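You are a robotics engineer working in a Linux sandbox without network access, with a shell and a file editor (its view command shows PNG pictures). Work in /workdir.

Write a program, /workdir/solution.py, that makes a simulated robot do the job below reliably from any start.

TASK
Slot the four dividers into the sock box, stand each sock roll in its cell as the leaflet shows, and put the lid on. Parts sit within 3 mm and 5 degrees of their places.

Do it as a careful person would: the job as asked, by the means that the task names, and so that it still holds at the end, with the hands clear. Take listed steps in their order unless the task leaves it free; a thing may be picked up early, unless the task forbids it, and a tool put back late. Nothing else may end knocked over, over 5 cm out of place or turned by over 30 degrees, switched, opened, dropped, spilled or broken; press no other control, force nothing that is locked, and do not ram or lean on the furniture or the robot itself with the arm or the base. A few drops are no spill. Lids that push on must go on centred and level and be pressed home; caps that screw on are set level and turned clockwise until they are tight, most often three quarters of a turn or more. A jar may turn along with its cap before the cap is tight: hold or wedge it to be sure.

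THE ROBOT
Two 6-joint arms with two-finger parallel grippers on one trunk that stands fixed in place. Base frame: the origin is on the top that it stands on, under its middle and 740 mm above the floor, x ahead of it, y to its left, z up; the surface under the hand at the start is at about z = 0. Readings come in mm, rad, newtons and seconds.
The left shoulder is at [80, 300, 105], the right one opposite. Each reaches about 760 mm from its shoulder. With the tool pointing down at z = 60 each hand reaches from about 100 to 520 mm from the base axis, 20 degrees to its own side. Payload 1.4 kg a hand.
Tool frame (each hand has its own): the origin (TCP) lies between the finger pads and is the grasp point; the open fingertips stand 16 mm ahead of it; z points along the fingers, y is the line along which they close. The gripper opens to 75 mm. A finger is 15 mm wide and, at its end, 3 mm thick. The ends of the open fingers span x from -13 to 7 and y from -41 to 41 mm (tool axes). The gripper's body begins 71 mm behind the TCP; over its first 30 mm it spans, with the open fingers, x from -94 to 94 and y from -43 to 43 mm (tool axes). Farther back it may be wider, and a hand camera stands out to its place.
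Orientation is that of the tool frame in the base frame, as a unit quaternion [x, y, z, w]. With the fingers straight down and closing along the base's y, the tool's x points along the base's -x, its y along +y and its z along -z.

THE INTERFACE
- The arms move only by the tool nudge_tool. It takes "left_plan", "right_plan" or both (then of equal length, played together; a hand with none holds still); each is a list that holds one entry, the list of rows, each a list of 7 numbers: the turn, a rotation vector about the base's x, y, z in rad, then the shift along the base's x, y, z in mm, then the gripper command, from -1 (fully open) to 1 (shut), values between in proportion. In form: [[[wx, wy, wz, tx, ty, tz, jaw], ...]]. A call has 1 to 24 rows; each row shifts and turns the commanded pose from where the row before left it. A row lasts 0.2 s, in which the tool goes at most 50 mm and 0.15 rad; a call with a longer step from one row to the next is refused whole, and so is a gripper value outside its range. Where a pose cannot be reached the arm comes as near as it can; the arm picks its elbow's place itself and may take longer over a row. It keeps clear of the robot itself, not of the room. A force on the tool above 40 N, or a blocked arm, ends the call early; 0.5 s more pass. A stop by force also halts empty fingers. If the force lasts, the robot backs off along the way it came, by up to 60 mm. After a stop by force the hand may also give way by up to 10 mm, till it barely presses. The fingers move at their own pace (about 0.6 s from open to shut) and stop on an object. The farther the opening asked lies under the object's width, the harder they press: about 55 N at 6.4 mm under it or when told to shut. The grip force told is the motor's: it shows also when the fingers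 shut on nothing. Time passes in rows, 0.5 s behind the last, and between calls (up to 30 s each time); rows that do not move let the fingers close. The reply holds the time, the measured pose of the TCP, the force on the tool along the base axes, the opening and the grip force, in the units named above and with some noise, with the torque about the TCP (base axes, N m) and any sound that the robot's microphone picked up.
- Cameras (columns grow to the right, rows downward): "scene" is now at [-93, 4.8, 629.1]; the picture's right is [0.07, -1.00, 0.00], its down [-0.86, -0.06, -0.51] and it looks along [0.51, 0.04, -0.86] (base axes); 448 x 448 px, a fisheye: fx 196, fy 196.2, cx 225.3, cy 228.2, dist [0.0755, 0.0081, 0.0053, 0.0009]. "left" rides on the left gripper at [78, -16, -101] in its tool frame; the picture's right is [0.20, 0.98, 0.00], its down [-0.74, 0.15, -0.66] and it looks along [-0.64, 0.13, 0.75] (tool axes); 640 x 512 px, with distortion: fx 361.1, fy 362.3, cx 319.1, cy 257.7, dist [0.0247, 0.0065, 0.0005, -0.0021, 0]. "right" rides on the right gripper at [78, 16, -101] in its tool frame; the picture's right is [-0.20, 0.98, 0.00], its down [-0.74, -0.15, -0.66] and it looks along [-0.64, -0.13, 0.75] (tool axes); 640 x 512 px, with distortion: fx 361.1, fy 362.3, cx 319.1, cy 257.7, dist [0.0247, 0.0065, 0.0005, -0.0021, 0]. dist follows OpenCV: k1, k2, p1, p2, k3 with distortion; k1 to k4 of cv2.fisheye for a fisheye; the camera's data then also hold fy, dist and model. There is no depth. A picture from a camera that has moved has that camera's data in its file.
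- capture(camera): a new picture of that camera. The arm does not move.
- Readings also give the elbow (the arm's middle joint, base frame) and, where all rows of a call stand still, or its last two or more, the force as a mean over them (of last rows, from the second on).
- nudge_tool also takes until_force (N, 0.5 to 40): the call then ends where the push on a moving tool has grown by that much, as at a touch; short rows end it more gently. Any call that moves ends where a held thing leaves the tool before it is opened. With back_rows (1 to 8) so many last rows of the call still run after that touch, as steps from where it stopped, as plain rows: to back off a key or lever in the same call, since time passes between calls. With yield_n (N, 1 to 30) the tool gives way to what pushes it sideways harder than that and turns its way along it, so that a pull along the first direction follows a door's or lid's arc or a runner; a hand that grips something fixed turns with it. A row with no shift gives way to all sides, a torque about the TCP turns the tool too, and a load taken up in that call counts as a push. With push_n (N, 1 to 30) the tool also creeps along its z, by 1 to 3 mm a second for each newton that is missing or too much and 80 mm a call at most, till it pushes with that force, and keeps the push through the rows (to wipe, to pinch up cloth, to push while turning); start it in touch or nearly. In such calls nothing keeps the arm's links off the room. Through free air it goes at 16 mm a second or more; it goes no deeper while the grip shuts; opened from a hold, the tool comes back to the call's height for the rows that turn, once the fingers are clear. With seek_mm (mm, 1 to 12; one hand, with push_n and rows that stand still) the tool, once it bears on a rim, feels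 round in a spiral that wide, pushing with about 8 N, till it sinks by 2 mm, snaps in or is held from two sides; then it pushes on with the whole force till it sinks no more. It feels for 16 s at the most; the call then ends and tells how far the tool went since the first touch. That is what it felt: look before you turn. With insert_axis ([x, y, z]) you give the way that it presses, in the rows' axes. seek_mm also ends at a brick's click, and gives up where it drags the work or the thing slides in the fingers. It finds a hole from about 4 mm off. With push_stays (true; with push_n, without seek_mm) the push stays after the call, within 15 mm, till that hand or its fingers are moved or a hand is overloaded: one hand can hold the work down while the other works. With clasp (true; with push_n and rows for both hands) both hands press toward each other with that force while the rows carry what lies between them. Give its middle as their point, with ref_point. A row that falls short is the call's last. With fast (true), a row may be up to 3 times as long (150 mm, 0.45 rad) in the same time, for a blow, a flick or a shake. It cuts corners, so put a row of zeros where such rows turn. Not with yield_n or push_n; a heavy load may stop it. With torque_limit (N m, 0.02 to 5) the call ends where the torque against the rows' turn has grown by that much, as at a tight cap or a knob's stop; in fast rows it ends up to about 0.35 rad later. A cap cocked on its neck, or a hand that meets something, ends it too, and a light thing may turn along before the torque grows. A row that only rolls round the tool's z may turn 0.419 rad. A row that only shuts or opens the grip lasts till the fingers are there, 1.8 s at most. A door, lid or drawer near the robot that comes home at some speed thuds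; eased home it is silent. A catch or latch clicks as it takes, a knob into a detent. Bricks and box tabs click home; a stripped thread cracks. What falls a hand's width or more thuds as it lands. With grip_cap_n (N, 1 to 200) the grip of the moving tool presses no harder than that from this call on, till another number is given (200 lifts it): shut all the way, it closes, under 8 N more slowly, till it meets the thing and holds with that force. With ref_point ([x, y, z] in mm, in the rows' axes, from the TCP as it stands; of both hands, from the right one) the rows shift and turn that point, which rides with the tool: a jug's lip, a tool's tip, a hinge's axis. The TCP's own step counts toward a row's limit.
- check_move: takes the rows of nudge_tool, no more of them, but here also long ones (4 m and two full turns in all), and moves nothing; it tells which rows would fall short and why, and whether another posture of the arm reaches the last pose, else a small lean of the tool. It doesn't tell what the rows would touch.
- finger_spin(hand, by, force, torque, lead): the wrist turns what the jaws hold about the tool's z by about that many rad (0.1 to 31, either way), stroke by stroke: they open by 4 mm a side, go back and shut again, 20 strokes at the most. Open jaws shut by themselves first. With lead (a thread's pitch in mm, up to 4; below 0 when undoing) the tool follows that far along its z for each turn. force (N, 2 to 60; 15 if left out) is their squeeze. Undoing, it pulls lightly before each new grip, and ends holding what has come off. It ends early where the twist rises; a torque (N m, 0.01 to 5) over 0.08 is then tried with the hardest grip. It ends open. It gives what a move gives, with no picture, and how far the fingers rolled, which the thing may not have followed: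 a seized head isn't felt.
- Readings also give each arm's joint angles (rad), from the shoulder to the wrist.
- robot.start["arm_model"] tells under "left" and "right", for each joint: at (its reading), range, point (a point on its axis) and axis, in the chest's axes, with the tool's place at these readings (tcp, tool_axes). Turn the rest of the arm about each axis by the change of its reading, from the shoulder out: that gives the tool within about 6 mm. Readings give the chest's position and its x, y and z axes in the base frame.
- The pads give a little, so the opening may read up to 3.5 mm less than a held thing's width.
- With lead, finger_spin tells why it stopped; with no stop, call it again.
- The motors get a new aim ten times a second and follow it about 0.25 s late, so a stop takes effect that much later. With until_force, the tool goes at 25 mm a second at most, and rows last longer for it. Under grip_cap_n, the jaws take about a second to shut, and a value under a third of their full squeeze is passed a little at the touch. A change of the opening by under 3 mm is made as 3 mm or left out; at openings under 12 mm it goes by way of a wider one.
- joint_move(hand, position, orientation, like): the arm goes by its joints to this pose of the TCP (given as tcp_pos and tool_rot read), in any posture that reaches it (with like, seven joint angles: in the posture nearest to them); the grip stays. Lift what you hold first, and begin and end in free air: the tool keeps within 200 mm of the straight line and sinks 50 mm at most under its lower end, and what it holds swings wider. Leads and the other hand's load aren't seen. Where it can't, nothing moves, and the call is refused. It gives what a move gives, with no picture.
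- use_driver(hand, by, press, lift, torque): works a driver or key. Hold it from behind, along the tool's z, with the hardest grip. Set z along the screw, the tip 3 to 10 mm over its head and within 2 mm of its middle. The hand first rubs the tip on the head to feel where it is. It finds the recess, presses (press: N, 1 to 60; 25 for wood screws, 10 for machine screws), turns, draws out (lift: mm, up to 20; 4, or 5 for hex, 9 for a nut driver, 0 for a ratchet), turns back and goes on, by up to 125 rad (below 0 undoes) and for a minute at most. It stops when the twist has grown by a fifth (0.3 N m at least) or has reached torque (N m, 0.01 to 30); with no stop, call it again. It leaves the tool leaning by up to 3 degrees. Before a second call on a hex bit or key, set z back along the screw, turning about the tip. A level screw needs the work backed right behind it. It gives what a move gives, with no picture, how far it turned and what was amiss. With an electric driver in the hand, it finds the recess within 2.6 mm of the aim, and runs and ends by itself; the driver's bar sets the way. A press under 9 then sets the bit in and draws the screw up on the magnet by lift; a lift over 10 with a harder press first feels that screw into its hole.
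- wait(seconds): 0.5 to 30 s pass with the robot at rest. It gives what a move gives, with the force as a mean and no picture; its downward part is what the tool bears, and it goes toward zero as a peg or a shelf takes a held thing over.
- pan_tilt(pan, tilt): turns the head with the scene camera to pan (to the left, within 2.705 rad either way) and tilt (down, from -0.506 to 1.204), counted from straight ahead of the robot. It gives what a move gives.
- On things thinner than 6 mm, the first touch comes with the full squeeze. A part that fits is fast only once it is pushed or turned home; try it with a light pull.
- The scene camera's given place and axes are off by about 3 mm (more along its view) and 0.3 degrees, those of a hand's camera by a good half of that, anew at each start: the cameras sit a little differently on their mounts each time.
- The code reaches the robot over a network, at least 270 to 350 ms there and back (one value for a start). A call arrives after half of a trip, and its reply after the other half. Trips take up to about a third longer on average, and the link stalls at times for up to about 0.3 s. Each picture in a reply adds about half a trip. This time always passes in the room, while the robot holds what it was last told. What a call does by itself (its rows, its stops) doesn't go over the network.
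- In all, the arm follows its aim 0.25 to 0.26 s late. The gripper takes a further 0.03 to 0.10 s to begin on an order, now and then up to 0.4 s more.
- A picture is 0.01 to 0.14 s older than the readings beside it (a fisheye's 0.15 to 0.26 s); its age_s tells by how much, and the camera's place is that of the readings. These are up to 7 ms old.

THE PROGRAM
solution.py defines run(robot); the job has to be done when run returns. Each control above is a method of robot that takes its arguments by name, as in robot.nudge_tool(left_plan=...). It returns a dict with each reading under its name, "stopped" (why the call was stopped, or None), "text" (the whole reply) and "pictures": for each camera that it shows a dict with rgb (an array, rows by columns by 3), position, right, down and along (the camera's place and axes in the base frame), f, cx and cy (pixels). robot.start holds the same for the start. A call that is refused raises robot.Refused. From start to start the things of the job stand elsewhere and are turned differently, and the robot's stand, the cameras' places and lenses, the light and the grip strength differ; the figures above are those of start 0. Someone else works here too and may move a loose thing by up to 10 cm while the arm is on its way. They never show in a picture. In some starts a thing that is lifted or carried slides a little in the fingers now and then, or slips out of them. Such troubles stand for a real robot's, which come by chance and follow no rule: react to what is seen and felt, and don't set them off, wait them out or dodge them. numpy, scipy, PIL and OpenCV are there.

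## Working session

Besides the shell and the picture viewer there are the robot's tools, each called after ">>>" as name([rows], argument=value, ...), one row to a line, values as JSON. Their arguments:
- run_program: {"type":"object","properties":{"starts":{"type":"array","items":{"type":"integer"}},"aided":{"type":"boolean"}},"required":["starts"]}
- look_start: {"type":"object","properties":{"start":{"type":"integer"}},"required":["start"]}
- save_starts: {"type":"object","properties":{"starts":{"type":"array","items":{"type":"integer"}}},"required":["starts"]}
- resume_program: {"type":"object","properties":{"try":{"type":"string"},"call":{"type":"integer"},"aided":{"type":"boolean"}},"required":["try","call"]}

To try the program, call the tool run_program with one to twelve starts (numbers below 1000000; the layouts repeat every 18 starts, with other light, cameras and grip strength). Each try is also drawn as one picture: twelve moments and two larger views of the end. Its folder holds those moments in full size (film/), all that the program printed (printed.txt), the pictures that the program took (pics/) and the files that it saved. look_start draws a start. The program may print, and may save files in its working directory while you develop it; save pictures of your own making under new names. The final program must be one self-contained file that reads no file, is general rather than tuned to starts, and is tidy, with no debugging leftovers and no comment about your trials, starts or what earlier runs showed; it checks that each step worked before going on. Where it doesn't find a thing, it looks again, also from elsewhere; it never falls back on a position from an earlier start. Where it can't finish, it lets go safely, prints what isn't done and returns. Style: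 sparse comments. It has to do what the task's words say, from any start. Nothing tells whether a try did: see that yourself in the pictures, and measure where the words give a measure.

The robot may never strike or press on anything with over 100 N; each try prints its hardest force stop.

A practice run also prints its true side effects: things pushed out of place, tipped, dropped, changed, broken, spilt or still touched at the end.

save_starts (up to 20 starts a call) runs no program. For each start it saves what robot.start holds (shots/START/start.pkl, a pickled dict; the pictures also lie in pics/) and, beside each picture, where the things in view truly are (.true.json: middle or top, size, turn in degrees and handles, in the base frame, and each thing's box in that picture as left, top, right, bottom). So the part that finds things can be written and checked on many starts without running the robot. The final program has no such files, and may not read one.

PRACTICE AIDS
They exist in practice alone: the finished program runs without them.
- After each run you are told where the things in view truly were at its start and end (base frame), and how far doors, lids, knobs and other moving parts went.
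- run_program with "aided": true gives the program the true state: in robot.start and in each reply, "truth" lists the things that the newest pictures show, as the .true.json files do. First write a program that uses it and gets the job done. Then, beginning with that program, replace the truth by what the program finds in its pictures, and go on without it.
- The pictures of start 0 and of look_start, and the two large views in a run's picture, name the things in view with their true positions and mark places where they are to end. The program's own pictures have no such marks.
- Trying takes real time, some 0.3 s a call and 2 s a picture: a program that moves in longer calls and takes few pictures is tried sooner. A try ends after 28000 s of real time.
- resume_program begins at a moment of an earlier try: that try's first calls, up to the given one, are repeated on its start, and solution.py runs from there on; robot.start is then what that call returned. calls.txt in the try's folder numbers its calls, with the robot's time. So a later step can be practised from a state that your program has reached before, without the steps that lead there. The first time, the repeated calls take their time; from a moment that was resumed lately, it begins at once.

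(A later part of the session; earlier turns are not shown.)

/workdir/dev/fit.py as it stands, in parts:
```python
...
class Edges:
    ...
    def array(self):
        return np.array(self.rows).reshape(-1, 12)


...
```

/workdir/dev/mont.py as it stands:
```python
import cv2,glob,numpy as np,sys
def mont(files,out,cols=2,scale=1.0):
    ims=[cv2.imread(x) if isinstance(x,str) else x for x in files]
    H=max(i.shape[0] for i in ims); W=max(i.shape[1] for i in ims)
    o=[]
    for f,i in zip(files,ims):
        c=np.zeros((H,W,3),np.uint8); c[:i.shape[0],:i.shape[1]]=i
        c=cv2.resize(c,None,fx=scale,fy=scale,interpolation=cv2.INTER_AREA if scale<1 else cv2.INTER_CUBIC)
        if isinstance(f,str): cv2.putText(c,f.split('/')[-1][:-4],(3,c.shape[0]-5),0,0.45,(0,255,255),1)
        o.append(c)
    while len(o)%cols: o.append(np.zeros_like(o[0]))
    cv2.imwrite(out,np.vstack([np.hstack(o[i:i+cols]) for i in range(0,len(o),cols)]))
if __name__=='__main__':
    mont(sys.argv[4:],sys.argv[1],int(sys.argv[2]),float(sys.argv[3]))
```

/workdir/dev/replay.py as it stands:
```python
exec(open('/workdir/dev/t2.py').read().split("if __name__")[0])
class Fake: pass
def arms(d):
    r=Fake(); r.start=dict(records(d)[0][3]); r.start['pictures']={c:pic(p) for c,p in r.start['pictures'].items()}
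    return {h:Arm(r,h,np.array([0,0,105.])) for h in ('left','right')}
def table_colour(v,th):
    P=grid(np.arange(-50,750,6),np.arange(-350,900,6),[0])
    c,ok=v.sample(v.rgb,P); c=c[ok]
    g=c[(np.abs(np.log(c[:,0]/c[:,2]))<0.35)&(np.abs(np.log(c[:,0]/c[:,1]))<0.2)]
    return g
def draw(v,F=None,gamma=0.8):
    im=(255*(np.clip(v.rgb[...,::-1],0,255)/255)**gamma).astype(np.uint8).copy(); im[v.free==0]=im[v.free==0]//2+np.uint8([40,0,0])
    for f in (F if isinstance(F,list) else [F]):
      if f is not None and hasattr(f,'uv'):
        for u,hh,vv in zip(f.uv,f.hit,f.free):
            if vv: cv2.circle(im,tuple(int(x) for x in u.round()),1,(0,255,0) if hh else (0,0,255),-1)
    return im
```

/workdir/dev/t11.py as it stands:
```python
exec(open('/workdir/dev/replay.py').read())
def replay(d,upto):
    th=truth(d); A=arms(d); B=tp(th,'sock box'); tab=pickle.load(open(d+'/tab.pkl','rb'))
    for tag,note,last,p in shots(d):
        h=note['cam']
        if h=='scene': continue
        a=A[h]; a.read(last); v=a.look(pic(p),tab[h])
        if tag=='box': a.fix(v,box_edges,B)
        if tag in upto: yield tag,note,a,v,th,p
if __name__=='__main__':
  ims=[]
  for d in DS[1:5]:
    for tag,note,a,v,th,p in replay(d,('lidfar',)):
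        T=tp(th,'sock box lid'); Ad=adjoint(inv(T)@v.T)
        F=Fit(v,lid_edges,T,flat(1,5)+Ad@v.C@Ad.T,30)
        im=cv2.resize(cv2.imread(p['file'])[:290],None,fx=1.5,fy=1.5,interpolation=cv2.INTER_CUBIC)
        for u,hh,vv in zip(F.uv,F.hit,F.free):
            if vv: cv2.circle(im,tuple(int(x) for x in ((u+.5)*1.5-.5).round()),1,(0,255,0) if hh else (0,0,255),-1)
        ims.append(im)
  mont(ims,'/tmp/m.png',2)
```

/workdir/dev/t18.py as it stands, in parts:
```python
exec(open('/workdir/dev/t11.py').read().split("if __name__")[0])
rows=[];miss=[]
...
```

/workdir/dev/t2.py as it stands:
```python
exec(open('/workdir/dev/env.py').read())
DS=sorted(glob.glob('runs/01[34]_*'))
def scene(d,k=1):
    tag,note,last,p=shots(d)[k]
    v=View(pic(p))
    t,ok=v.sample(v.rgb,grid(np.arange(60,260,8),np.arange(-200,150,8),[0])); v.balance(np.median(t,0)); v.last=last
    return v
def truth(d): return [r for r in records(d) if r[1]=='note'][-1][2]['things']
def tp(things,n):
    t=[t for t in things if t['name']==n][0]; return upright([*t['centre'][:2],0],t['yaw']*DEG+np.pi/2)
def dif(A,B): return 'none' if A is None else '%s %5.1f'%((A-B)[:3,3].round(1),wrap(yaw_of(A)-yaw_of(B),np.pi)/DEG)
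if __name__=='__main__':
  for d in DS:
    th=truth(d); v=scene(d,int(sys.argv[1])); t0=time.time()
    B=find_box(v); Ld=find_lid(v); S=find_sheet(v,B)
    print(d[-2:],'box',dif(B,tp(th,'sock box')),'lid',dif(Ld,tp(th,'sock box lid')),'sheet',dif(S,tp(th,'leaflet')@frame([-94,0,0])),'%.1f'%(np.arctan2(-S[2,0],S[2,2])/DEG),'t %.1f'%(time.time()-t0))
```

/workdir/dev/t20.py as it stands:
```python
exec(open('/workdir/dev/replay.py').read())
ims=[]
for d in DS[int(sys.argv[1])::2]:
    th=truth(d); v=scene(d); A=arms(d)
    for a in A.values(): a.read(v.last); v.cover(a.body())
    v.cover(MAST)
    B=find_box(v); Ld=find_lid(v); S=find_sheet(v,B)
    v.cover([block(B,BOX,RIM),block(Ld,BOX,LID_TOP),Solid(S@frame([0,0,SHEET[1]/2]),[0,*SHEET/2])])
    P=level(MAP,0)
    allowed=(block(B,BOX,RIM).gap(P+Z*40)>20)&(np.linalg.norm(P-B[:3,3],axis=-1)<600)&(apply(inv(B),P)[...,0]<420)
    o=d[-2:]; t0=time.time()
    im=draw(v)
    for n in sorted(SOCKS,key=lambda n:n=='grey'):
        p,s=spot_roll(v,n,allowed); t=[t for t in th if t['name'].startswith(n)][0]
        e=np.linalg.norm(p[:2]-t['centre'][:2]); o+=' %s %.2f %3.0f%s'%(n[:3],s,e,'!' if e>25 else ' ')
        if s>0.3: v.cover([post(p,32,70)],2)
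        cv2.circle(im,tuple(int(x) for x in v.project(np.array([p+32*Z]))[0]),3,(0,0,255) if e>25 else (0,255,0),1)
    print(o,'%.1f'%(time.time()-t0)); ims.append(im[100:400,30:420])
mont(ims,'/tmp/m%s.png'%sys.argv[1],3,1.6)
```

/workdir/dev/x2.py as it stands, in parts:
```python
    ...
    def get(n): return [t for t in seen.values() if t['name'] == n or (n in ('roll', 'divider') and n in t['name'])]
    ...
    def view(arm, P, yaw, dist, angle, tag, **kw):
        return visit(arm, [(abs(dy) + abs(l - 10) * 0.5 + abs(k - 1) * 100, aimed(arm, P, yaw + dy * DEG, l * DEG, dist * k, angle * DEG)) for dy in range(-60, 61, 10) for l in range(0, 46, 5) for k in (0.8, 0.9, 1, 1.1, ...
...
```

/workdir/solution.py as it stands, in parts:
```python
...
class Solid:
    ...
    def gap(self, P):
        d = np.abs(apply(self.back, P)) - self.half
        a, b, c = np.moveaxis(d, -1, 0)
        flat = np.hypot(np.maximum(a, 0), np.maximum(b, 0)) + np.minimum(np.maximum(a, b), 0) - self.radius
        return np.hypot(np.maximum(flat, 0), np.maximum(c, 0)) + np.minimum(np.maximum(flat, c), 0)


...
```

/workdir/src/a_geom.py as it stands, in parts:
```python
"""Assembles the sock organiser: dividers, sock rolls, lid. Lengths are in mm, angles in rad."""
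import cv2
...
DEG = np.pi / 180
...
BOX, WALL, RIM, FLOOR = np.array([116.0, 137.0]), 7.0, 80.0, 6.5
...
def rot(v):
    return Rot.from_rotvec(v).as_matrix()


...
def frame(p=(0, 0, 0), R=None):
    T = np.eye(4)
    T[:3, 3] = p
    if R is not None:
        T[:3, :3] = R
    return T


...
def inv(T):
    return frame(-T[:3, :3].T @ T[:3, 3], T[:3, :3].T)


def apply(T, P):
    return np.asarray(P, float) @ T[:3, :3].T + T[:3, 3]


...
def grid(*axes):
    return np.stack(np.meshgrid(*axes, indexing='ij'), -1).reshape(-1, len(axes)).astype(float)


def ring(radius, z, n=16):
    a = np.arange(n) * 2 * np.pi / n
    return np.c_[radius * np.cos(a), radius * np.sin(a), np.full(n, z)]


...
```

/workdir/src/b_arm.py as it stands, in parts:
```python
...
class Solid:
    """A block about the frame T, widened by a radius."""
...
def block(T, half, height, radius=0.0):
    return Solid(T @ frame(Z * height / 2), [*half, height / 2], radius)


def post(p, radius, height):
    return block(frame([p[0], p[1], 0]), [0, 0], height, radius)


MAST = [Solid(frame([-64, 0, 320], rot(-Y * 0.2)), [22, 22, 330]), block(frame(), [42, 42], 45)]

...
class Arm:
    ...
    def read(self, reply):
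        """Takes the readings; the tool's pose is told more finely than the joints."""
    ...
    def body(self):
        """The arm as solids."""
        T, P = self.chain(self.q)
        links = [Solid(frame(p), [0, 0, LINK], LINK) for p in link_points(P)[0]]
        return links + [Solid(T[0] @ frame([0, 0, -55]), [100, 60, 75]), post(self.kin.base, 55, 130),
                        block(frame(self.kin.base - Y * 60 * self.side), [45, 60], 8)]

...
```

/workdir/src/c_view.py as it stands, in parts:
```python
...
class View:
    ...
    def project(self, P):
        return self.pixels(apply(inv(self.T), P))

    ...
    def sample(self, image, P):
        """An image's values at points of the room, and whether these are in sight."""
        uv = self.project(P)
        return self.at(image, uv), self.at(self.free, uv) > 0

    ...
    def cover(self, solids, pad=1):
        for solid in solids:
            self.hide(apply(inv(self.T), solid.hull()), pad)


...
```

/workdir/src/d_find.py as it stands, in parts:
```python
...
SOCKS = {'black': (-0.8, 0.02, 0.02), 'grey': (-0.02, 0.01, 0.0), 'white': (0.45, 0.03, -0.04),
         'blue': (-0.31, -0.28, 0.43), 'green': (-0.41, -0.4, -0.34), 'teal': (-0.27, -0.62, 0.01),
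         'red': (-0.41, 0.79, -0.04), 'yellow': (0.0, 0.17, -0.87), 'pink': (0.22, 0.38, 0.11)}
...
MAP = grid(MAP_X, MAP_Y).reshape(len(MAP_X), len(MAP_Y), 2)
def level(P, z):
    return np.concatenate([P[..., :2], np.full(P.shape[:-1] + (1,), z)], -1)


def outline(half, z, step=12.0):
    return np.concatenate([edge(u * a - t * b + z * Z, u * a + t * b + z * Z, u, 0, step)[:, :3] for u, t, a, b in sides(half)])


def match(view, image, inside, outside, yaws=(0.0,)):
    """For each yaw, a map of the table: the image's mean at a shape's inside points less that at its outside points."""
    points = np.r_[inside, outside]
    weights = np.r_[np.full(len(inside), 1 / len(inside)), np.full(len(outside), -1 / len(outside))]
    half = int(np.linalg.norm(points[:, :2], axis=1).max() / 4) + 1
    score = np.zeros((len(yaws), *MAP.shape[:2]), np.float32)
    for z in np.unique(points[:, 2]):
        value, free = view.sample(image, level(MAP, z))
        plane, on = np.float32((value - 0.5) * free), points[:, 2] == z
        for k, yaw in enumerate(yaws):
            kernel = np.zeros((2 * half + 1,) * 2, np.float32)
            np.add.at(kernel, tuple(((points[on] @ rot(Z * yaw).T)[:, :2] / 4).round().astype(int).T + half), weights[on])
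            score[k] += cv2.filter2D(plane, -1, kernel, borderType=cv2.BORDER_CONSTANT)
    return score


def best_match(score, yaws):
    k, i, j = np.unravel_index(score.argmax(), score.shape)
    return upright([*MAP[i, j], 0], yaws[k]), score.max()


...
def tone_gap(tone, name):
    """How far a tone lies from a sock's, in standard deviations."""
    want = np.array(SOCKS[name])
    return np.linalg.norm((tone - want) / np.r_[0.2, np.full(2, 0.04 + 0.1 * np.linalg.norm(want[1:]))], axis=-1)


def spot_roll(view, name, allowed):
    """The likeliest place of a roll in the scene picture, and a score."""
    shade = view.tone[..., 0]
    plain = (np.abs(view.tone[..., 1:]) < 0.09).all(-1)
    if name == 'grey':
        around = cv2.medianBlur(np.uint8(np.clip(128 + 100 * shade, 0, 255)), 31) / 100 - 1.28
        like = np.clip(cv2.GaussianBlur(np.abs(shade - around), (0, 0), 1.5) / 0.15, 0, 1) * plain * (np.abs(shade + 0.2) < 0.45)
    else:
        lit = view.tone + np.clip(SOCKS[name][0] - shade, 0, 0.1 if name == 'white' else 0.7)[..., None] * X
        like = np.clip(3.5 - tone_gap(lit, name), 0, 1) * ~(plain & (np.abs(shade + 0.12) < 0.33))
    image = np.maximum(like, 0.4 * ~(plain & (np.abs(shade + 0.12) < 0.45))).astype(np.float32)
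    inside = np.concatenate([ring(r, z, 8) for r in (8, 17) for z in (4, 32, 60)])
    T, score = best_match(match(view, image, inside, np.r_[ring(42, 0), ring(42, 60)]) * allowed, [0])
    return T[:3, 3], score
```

View /tmp/m0.png

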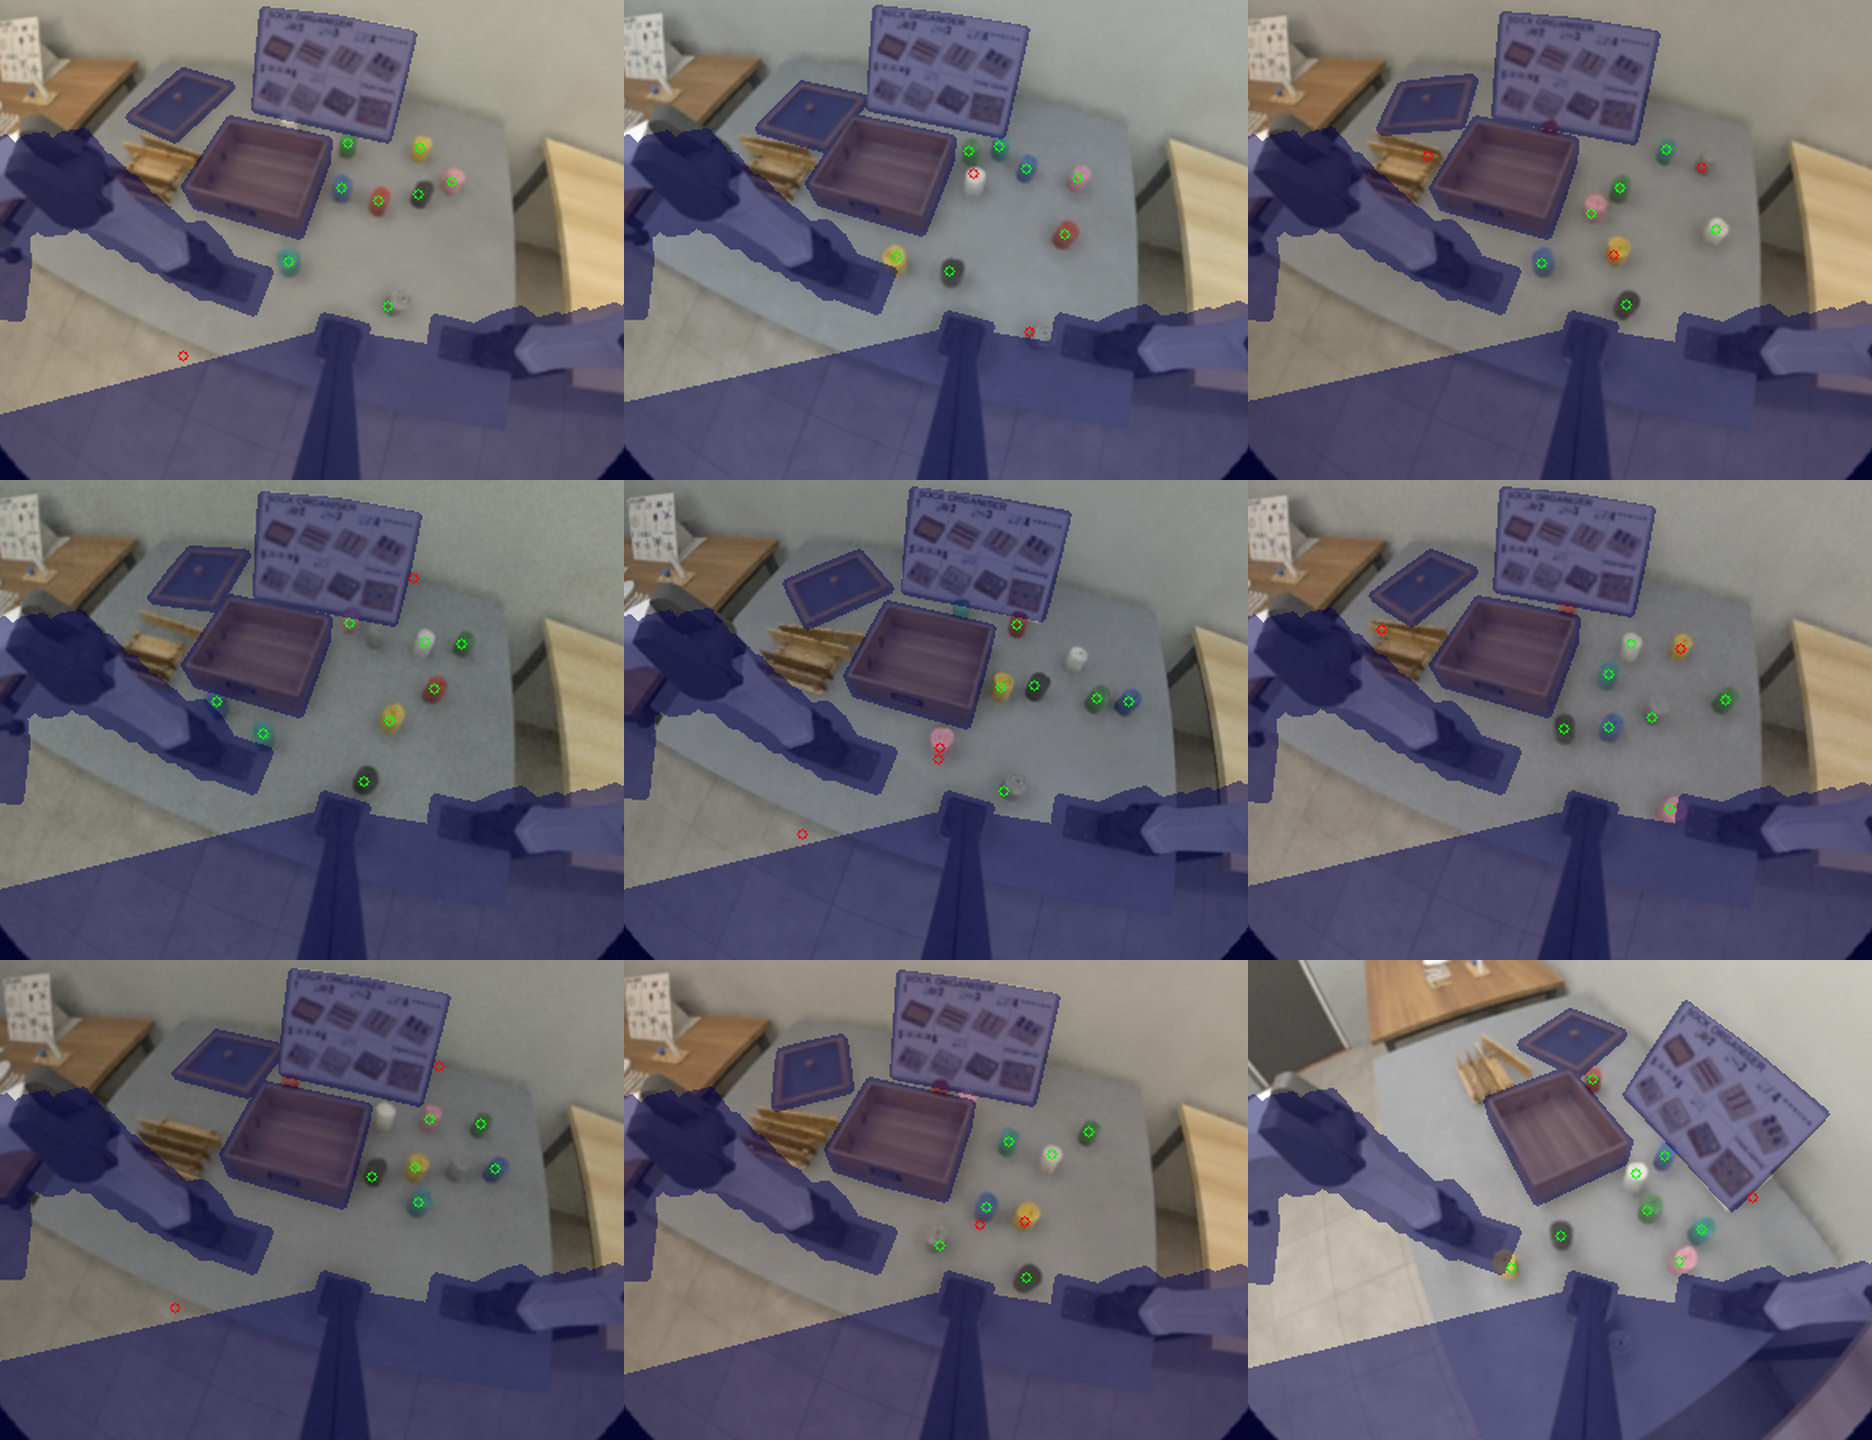

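```bash
cd /workdir && ls runs/014_start34/film; python3 dev/mont.py /tmp/m.png 2 1 runs/014_start34/film/$(ls runs/014_start34/film | sed -n 2p) runs/014_start34/film/$(ls runs/014_start34/film | tail -1) runs/008_start1/pics/061_right.png runs/008_start1/pics/024_left.png
```

```text
00_0s.png
01_11s.png
02_17s.png
03_24s.png
04_31s.png
05_45s.png
06_53s.png
07_66s.png
08_73s.png
09_88s.png
10_98s.png
11_106s.png
```

View /tmp/m.png

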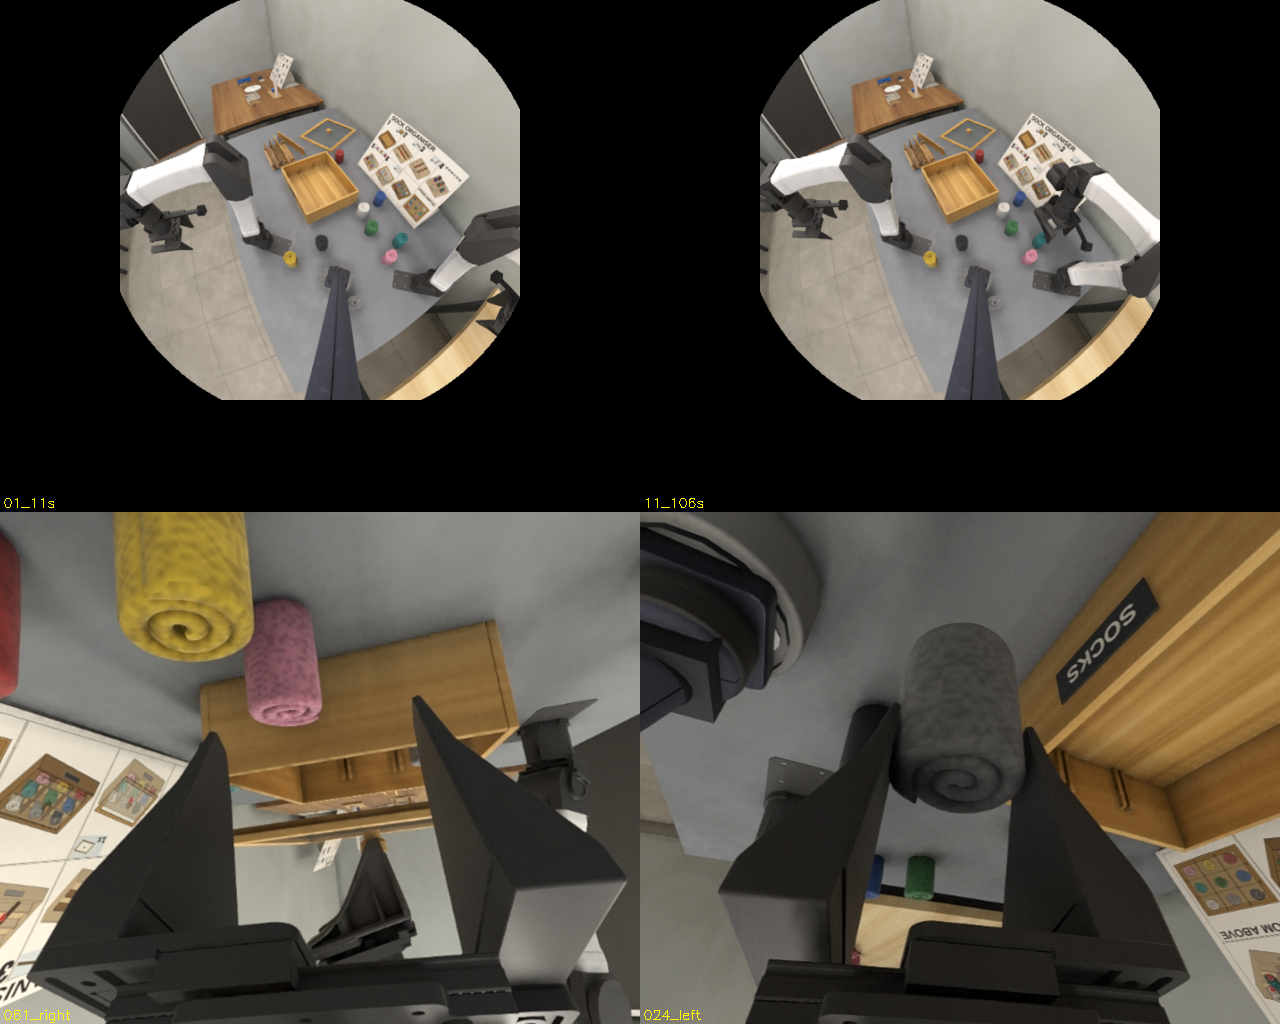

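```bash
cd /workdir && cat > dev/t21.py <<'E'
exec(open('/workdir/dev/replay.py').read())
v=scene(DS[16]); s=4
im=cv2.resize(draw(v,gamma=0.6),None,fx=s,fy=s,interpolation=cv2.INTER_CUBIC)
def dots(P,c):
    for u in v.project(P): cv2.circle(im,tuple(int(x) for x in (u+.5)*s),1,c,-1)
dots(ring(52,0,60),(0,255,0)); dots(outline(np.array([36,36.]),60,4),(0,255,255))
T=frame([8,0,60],rot(-Y*0.335))
dots(apply(T,grid([12],[-16,16],np.arange(0,600,6))),(0,0,255))
dots(ring(24,64,30)+[-61,-71,0],(255,255,0))
dots(outline(np.array([45,60.]),8,4)+[60,240,0],(255,0,255));dots(outline(np.array([45,60.]),8,4)+[60,-240,0],(255,0,255))
cv2.imwrite('/tmp/m.png',im[220*s:,100*s:370*s]); print(v.T)
E
python3 dev/t21.py
```

```text
[[  0.3   -0.8    0.52 -93.5 ]
 [ -0.96  -0.25   0.16  20.7 ]
 [  0.    -0.54  -0.84 631.7 ]
 [  0.     0.     0.     1.  ]]
```

View /tmp/m.png

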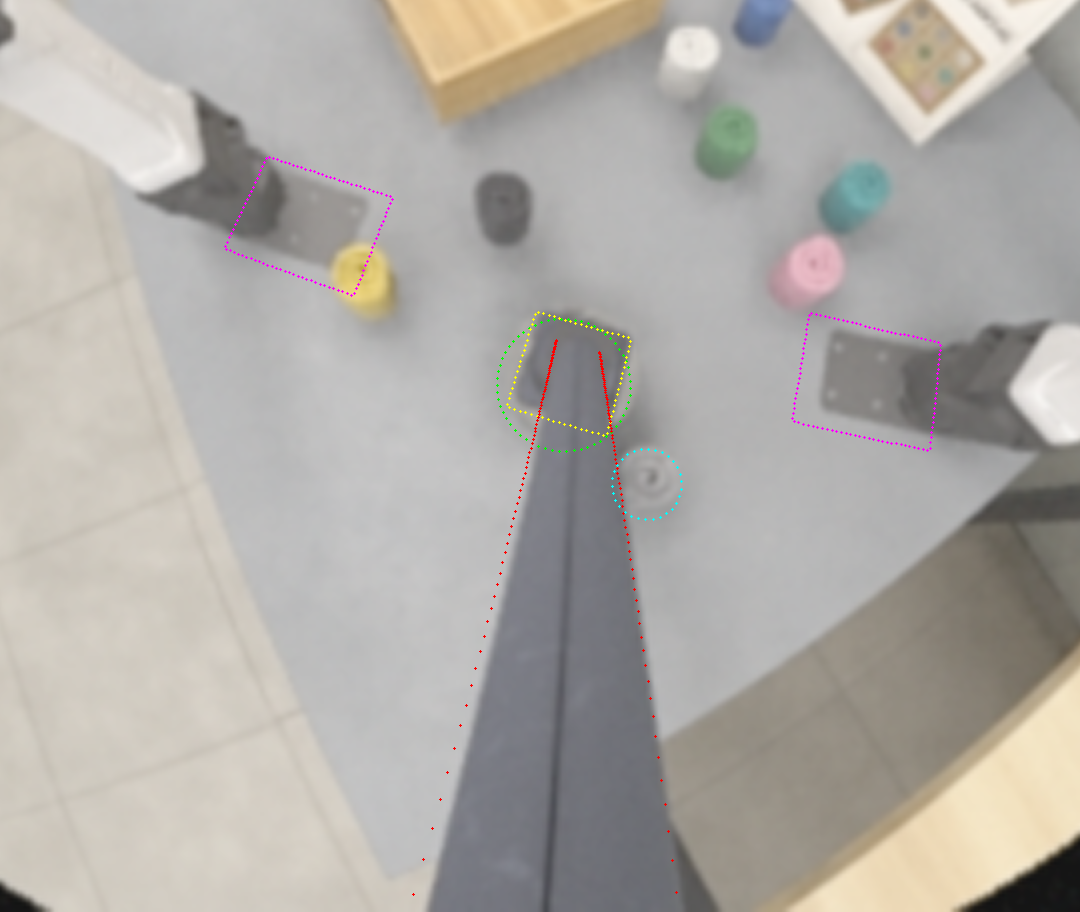

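```bash
cd /workdir && python3 - <<'E'
s=open('src/b_arm.py').read()
s=s.replace("MAST = [Solid(frame([-64, 0, 320], rot(-Y * 0.2)), [22, 22, 330]), block(frame(), [42, 42], 45)]","MAST = [Solid(frame([-83, 0, 305], rot(-Y * 0.32)), [17, 15, 270]), block(frame(), [36, 36], 70), post([0, 0], 52, 40)]")
s=s.replace("block(frame(self.kin.base - Y * 60 * self.side), [45, 60], 8)","block(frame(self.kin.base - Y * 50 * self.side), [38, 54], 8)")
open('src/b_arm.py','w').write(s)
s=open('src/d_find.py').read()
s=s.replace('''def spot_roll(''','''def table_top(view, limit):
    """A map of the table: the hull of its grey within a limiting map."""
    tone, free = view.sample(view.tone, level(MAP, 0))
    grey = np.uint8((np.abs(tone) < [0.3, 0.05, 0.05]).all(-1) & free & limit)
    _, label, stats, _ = cv2.connectedComponentsWithStats(cv2.erode(grey, np.ones((7, 7))))
    hull = cv2.convexHull(cv2.findNonZero(np.uint8(label == 1 + stats[1:, 4].argmax())))
    return cv2.erode(cv2.fillConvexPoly(np.zeros_like(grey), hull, 1), np.ones((7, 7))) > 0


def spot_roll(''')
s=s.replace("0.4 * ~(plain","0.25 * ~(plain")
open('src/d_find.py','w').write(s)
s=open('dev/t20.py').read()
s=s.replace("    v.cover([block(B","    P=level(MAP,0); top=table_top(v,apply(inv(B),P)[...,0]<(inv(B)@S)[0,3]+100)\n    v.cover([block(B")
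s=s.replace("&(np.linalg.norm(P-B[:3,3],axis=-1)<600)&(apply(inv(B),P)[...,0]<420)","&top")
s=s.replace("    for n in sorted","    for u in v.project(P[top&~(cv2.erode(np.uint8(top),np.ones((3,3)))>0)]): cv2.circle(im,tuple(int(x) for x in u),0,(0,255,255))\n    for n in sorted")
open('dev/t20.py','w').write(s)
E
export OMP_NUM_THREADS=1; python3 dev/t20.py 0 & python3 dev/t20.py 1; wait
```

```text
19 bla 0.91   9  whi 0.59  15  blu 0.77  10  gre 0.77   4  tea 0.30 446! red 0.69   5  yel 0.69   6  pin 0.76  11  gre 0.52  16  0.5
21 bla 0.78   9  whi 0.60   7  blu 0.94   8  gre 0.79  11  tea 0.79   6  red 0.81   8  yel 0.85   2  pin 0.82  13  gre 0.42   8  0.5
23 bla 0.62   2  whi 0.28 617! blu 0.89  10  gre 0.78   5  tea 0.74   7  red 0.80   6  yel 0.77  10  pin 0.70   9  gre 0.40   6  0.5
25 bla 0.80   5  whi 0.67  17  blu 0.90   7  gre 0.82   4  tea 0.77  11  red 0.79   4  yel 0.86   6  pin 0.30   5  gre 0.42  23  0.5
27 bla 0.82   6  whi 0.47  57! blu 0.84   6  gre 0.80   9  tea 0.78   9  red 0.84  11  yel 0.80   6  pin 0.32   7  gre 0.46  16  0.5
29 bla 0.87   8  whi 0.30 391! blu 0.76   8  gre 0.79   5  tea 0.81   6  red 0.74   2  yel 0.90   3  pin 0.75   9  gre 0.55  22  0.5
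31 bla 0.84   5  whi 0.43  42! blu 0.81   4  gre 0.82   6  tea 0.83   6  red 0.28 466! yel 0.79   4  pin 0.81   7  gre 0.53  19  0.5
33 bla 0.83   5  whi 0.50  14  blu 0.80   4  gre 0.79   8  tea 0.71   5  red 0.28 484! yel 0.88   2  pin 0.77   4  gre 0.42  34! 0.6
35 bla 0.81   3  whi 0.29 617! blu 0.81   2  gre 0.79   7  tea 0.72   1  red 0.77   8  yel 0.70  17  pin 0.91   4  gre 0.57  27! 0.6
18 bla 0.82   6  whi 0.28 487! blu 0.78   2  gre 0.69   8  tea 0.85   3  red 0.80   5  yel 0.80   7  pin 0.73  10  gre 0.58  22  0.6
20 bla 0.91   6  whi 0.56  17  blu 0.81   8  gre 0.46   6  tea 0.52   9  red 0.80   3  yel 0.79   7  pin 0.81   4  gre 0.59  25! 0.5
22 bla 0.94   7  whi 0.55   3  blu 0.87   4  gre 0.80   3  tea 0.77   5  red 0.29 412! yel 0.84   5  pin 0.72   9  gre 0.47  39! 0.5
24 bla 0.87   4  whi 0.56  11  blu 0.47  12  gre 0.79   7  tea 0.78  16  red 0.80   7  yel 0.81   4  pin 0.46   9  gre 0.36  35! 0.5
26 bla 0.82   6  whi 0.42  53! blu 0.81  12  gre 0.73   7  tea 0.28 490! red 0.61   5  yel 0.71   6  pin 0.82   4  gre 0.51  18  0.5
28 bla 0.86   5  whi 0.71  13  blu 0.85   8  gre 0.82   4  tea 0.76   4  red 0.30 374! yel 0.78   9  pin 0.82   7  gre 0.46  22  0.6
30 bla 0.64   9  whi 0.44  56! blu 0.81  10  gre 0.79  12  tea 0.80   6  red 0.28 474! yel 0.67  19  pin 0.77  10  gre 0.31  19  0.6
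32 bla 0.92   4  whi 0.64  19  blu 0.85   3  gre 0.76   5  tea 0.79   5  red 0.31 526! yel 0.80   2  pin 0.29 336! gre 0.60  15  0.6
34 bla 0.90   5  whi 0.61  17  blu 0.58  10  gre 0.78   3  tea 0.80   7  red 0.58   8  yel 0.76   4  pin 0.78   4  gre 0.48  38! 0.6
```

View /tmp/m0.png

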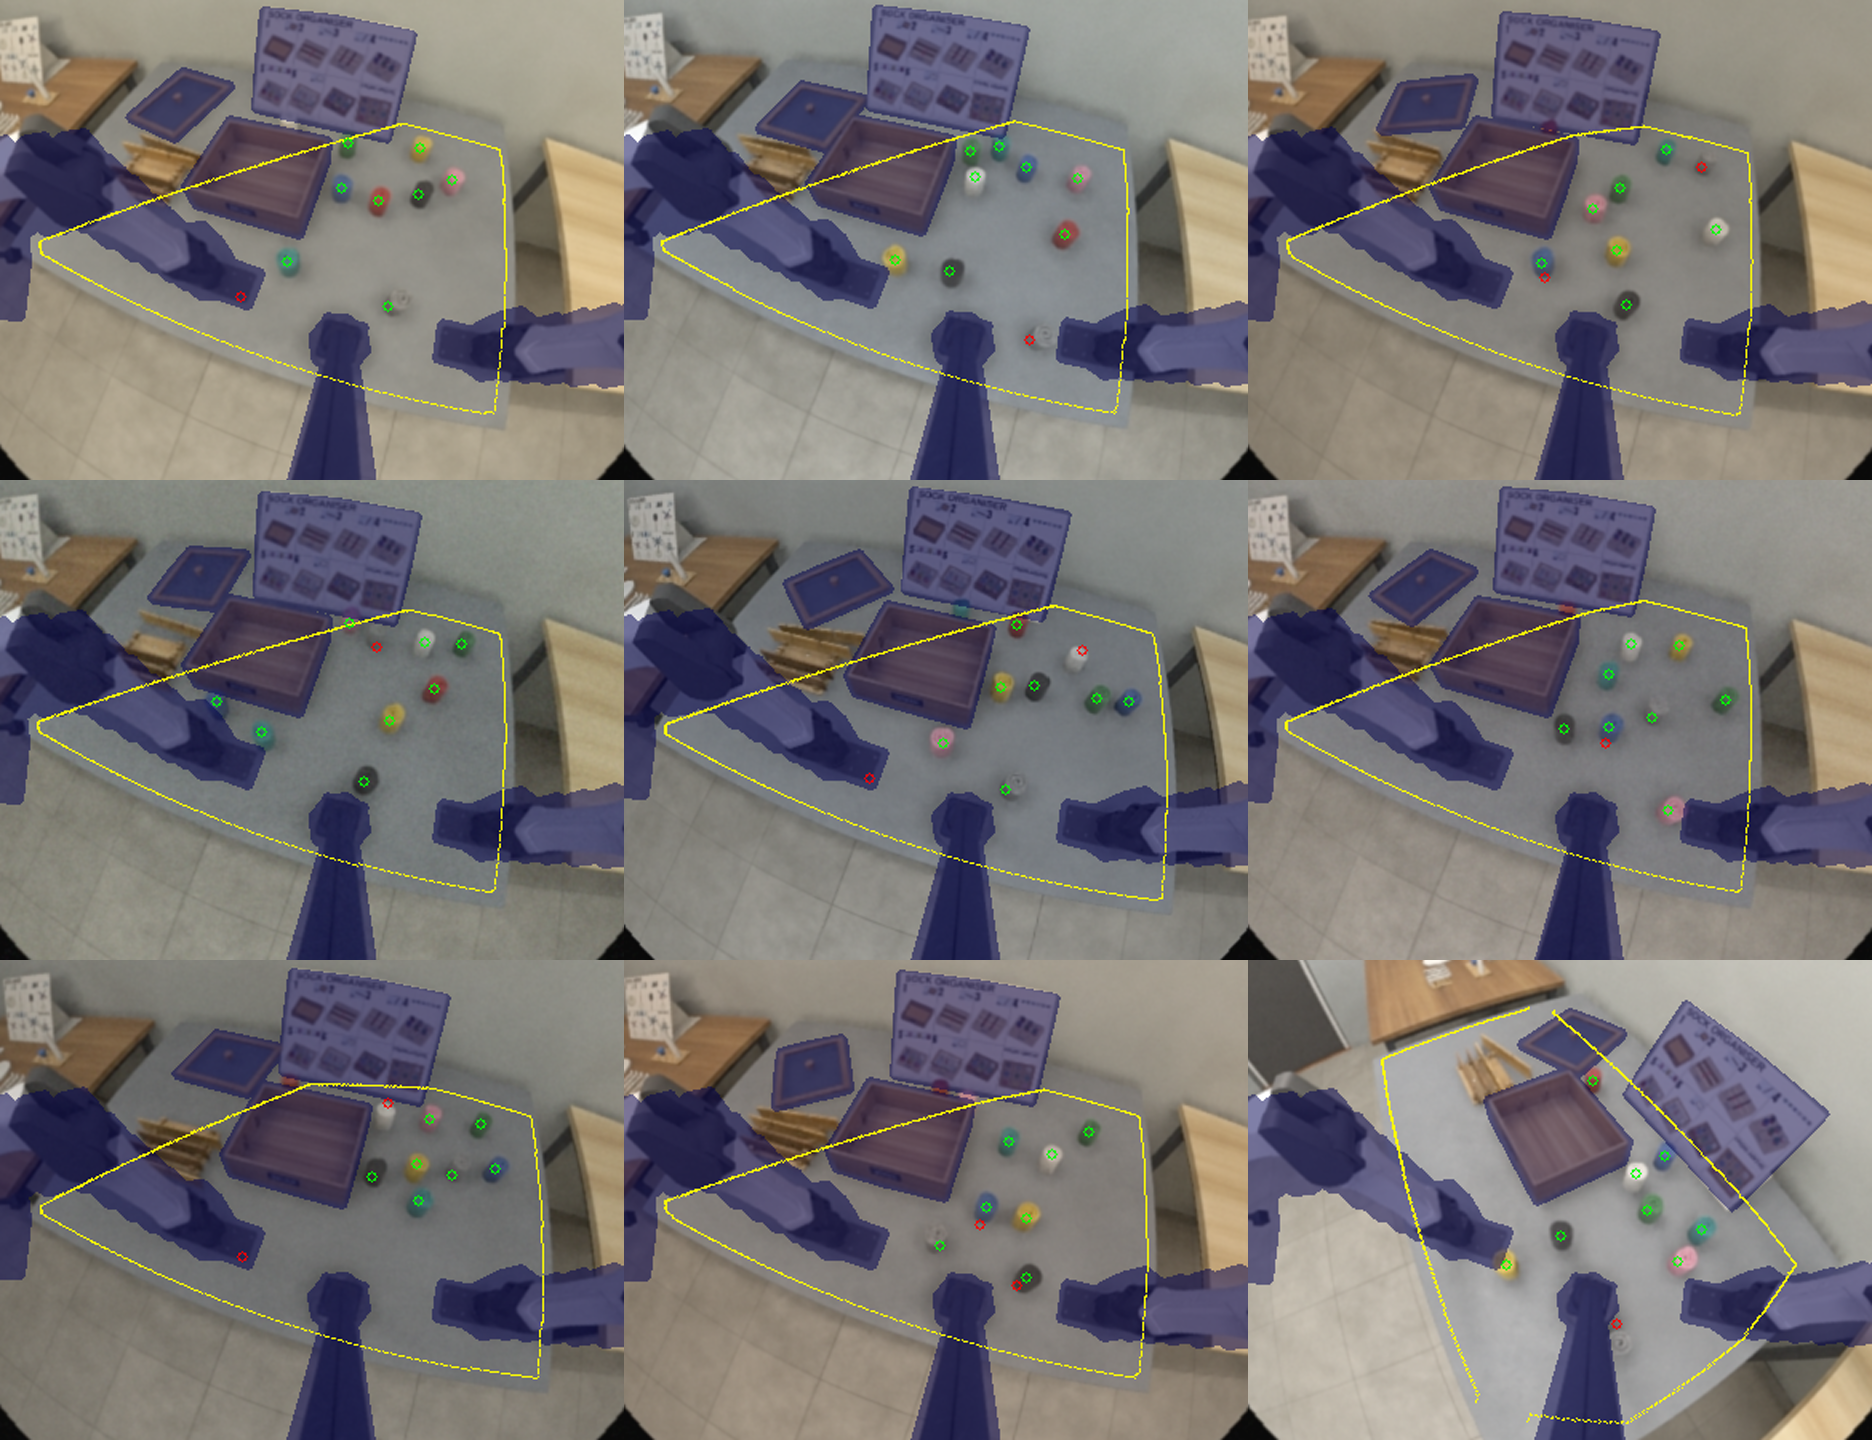

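```bash
cd /workdir && python3 - <<'E'
s=open('src/d_find.py').read()
s=s.replace("def match(view, image, inside, outside, yaws=(0.0,)):","def match(view, image, inside, outside, yaws=(0.0,), hidden=0.5):").replace("(value - 0.5) * free","(value - hidden) * free")
old=s[s.index('def table_top'):]
new='''def table_top(view, limit, known):
    """A map of the table: the hull of its grey within a limiting map, and of what is known to stand on it."""
    tone, free = view.sample(view.tone, level(MAP, 0))
    grey = np.uint8((np.abs(tone) < [0.3, 0.05, 0.05]).all(-1) & free & limit)
    _, label, stats, _ = cv2.connectedComponentsWithStats(cv2.erode(grey, np.ones((7, 7))))
    hull = cv2.convexHull(cv2.findNonZero(np.uint8((label == 1 + stats[1:, 4].argmax()) | known)))
    return cv2.erode(cv2.fillConvexPoly(np.zeros_like(grey), hull, 1), np.ones((5, 5))) > 0


def spot_roll(view, name, allowed):
    """The likeliest place of a roll in the scene picture, and a score. Grey shows by its shaded foot, white by its top."""
    shade = view.tone[..., 0]
    plain = (np.abs(view.tone[..., 1:]) < 0.09).all(-1)
    bare = plain & (np.abs(shade + 0.12) < 0.33)
    if name == 'grey':
        around = cv2.medianBlur(np.uint8(np.clip(128 + 100 * shade, 0, 255)), 31) / 100 - 1.28
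        like = np.clip(cv2.GaussianBlur(np.abs(shade - around), (0, 0), 1.5) / 0.15, 0, 1) * plain * (np.abs(shade + 0.2) < 0.45)
    else:
        lit = view.tone + np.clip(SOCKS[name][0] - shade, 0, 0.1 if name == 'white' else 0.7)[..., None] * X
        like = np.clip(3.5 - tone_gap(lit, name), 0, 1) * ~bare
    heights = {'grey': (-8, 12), 'white': (52, 64)}.get(name, (4, 32, 60))
    inside = np.concatenate([ring(r, z, 8) for r in (8, 17) for z in heights])
    score = match(view, np.float32(np.maximum(like, 0.15 * ~bare)), inside, np.r_[ring(42, heights[0]), ring(42, heights[-1])], hidden=0.2)
    T, score = best_match(score * allowed, [0])
    return T[:3, 3], score
'''
open('src/d_find.py','w').write(s.replace(old,new))
s=open('dev/t20.py').read()
s=s.replace("(inv(B)@S)[0,3]+100)","(inv(B)@S)[0,3]+100,np.min([block(T,BOX,RIM).gap(P) for T in (B,Ld)],0)<40)").replace("if s>0.3:","if s>0.25:")
open('dev/t20.py','w').write(s)
E
export OMP_NUM_THREADS=1; python3 dev/t20.py 0 & python3 dev/t20.py 1; wait
```

```text
18 bla 0.82   6  whi 0.34 839! blu 0.76   2  gre 0.74   8  tea 0.88   5  red 0.81   5  yel 0.81   4  pin 0.78  10  gre 0.60  16  0.3
20 bla 0.94   6  whi 0.97   7  blu 0.81   6  gre 0.65  12  tea 0.66   4  red 0.81   3  yel 0.85   7  pin 0.81   4  gre 0.64  18  0.4
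22 bla 0.98   7  whi 0.98  10  blu 0.88   2  gre 0.80   3  tea 0.78   5  red 0.12 389! yel 0.85   5  pin 0.78  11  gre 0.54 975! 0.3
24 bla 0.92   4  whi 0.97   3  blu 0.61   6  gre 0.80   7  tea 0.84  11  red 0.81   7  yel 0.82   4  pin 0.49  21  gre 0.66   6  0.4
26 bla 0.82   6  whi 0.91  10  blu 0.82   7  gre 0.76   5  tea 0.38  31! red 0.64   1  yel 0.75   6  pin 0.86   4  gre 0.58  10  0.4
28 bla 0.88   5  whi 0.97   4  blu 0.86   8  gre 0.82   4  tea 0.76   4  red 0.27  56! yel 0.79   9  pin 0.89   7  gre 0.61  10  0.3
30 bla 0.70   3  whi 0.94   4  blu 0.82  10  gre 0.79  12  tea 0.81   6  red 0.32  54! yel 0.74   7  pin 0.78  11  gre 0.59  12  0.3
32 bla 0.94   7  whi 1.00   5  blu 0.85   5  gre 0.78   6  tea 0.79   5  red 0.19  37! yel 0.82   6  pin 0.22   4  gre 0.67   6  0.4
34 bla 0.92   9  whi 0.96   4  blu 0.71   4  gre 0.80   3  tea 0.82   7  red 0.68  12  yel 0.79   4  pin 0.83   1  gre 0.63  41! 0.4
19 bla 0.92   9  whi 0.89   5  blu 0.81   7  gre 0.80   4  tea 0.32  42! red 0.65  11  yel 0.67   8  pin 0.77  11  gre 0.59   9  0.4
21 bla 0.82  11  whi 1.00   8  blu 0.97   8  gre 0.79   9  tea 0.80   9  red 0.82   8  yel 0.89   2  pin 0.82  13  gre 0.62   9  0.4
23 bla 0.73   2  whi 0.55  17  blu 0.90  10  gre 0.79   5  tea 0.78   7  red 0.82   7  yel 0.85  10  pin 0.73  10  gre 0.64   6  0.4
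25 bla 0.80   5  whi 0.99   6  blu 0.92  10  gre 0.83   4  tea 0.84  11  red 0.79   6  yel 0.91   6  pin 0.28  54! gre 0.58   8  0.3
27 bla 0.82   6  whi 0.96  13  blu 0.85   6  gre 0.75   9  tea 0.75   9  red 0.87  11  yel 0.81   6  pin 0.33   4  gre 0.65  11  0.4
29 bla 0.89   6  whi 0.44 819! blu 0.79   8  gre 0.79   5  tea 0.81   6  red 0.82   2  yel 0.92   3  pin 0.78   8  gre 0.64  13  0.3
31 bla 0.84   5  whi 0.95   3  blu 0.81   4  gre 0.83   6  tea 0.82   4  red 0.27  16  yel 0.79   4  pin 0.81   9  gre 0.57  13  0.3
33 bla 0.83   5  whi 0.97   4  blu 0.83   8  gre 0.80   4  tea 0.76   7  red 0.30  34! yel 0.93   2  pin 0.86   4  gre 0.45 1159! 0.4
35 bla 0.81   3  whi 0.32 784! blu 0.81   2  gre 0.80   7  tea 0.76   6  red 0.79   5  yel 0.78   9  pin 0.92   4  gre 0.67  14  0.4
```

```bash
cd /workdir && cat > dev/t22.py <<'E'
exec(open('/workdir/dev/t11.py').read().split("if __name__")[0])
ims=[];sv=[]
for d in DS:
    for tag,note,a,v,th,p in replay(d,('dividers',)):
        D=[t for t in th if 'divider' in t['name']]; B=tp(th,'sock box')
        T=frame([*np.mean([t['centre'] for t in D],0)[:2],52],B[:3,:3])
        P=apply(T,grid(np.arange(-160,160),np.arange(-190,190),[0])).reshape(320,380,3)
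        im,ok=v.sample(v.rgb,P); im=np.clip(im[...,::-1]*(0.4+0.6*ok[...,None])*1.2,0,255).astype(np.uint8)
        for t in D:
            u=rot(Z*t['yaw']*DEG)@X*t['size'][0]/2
            for s in (1,-1):
                q=apply(inv(T),np.array(t['centre'])+s*u)[:2]+[160,190]; cv2.circle(im,(int(q[1]),int(q[0])),2,(0,0,255),-1)
        cv2.putText(im,d[-2:],(2,14),0,0.5,(0,255,255)); ims.append(im)
mont(ims,'/tmp/m.png',5)
E
python3 dev/t22.py
```

```text
(no output)
```

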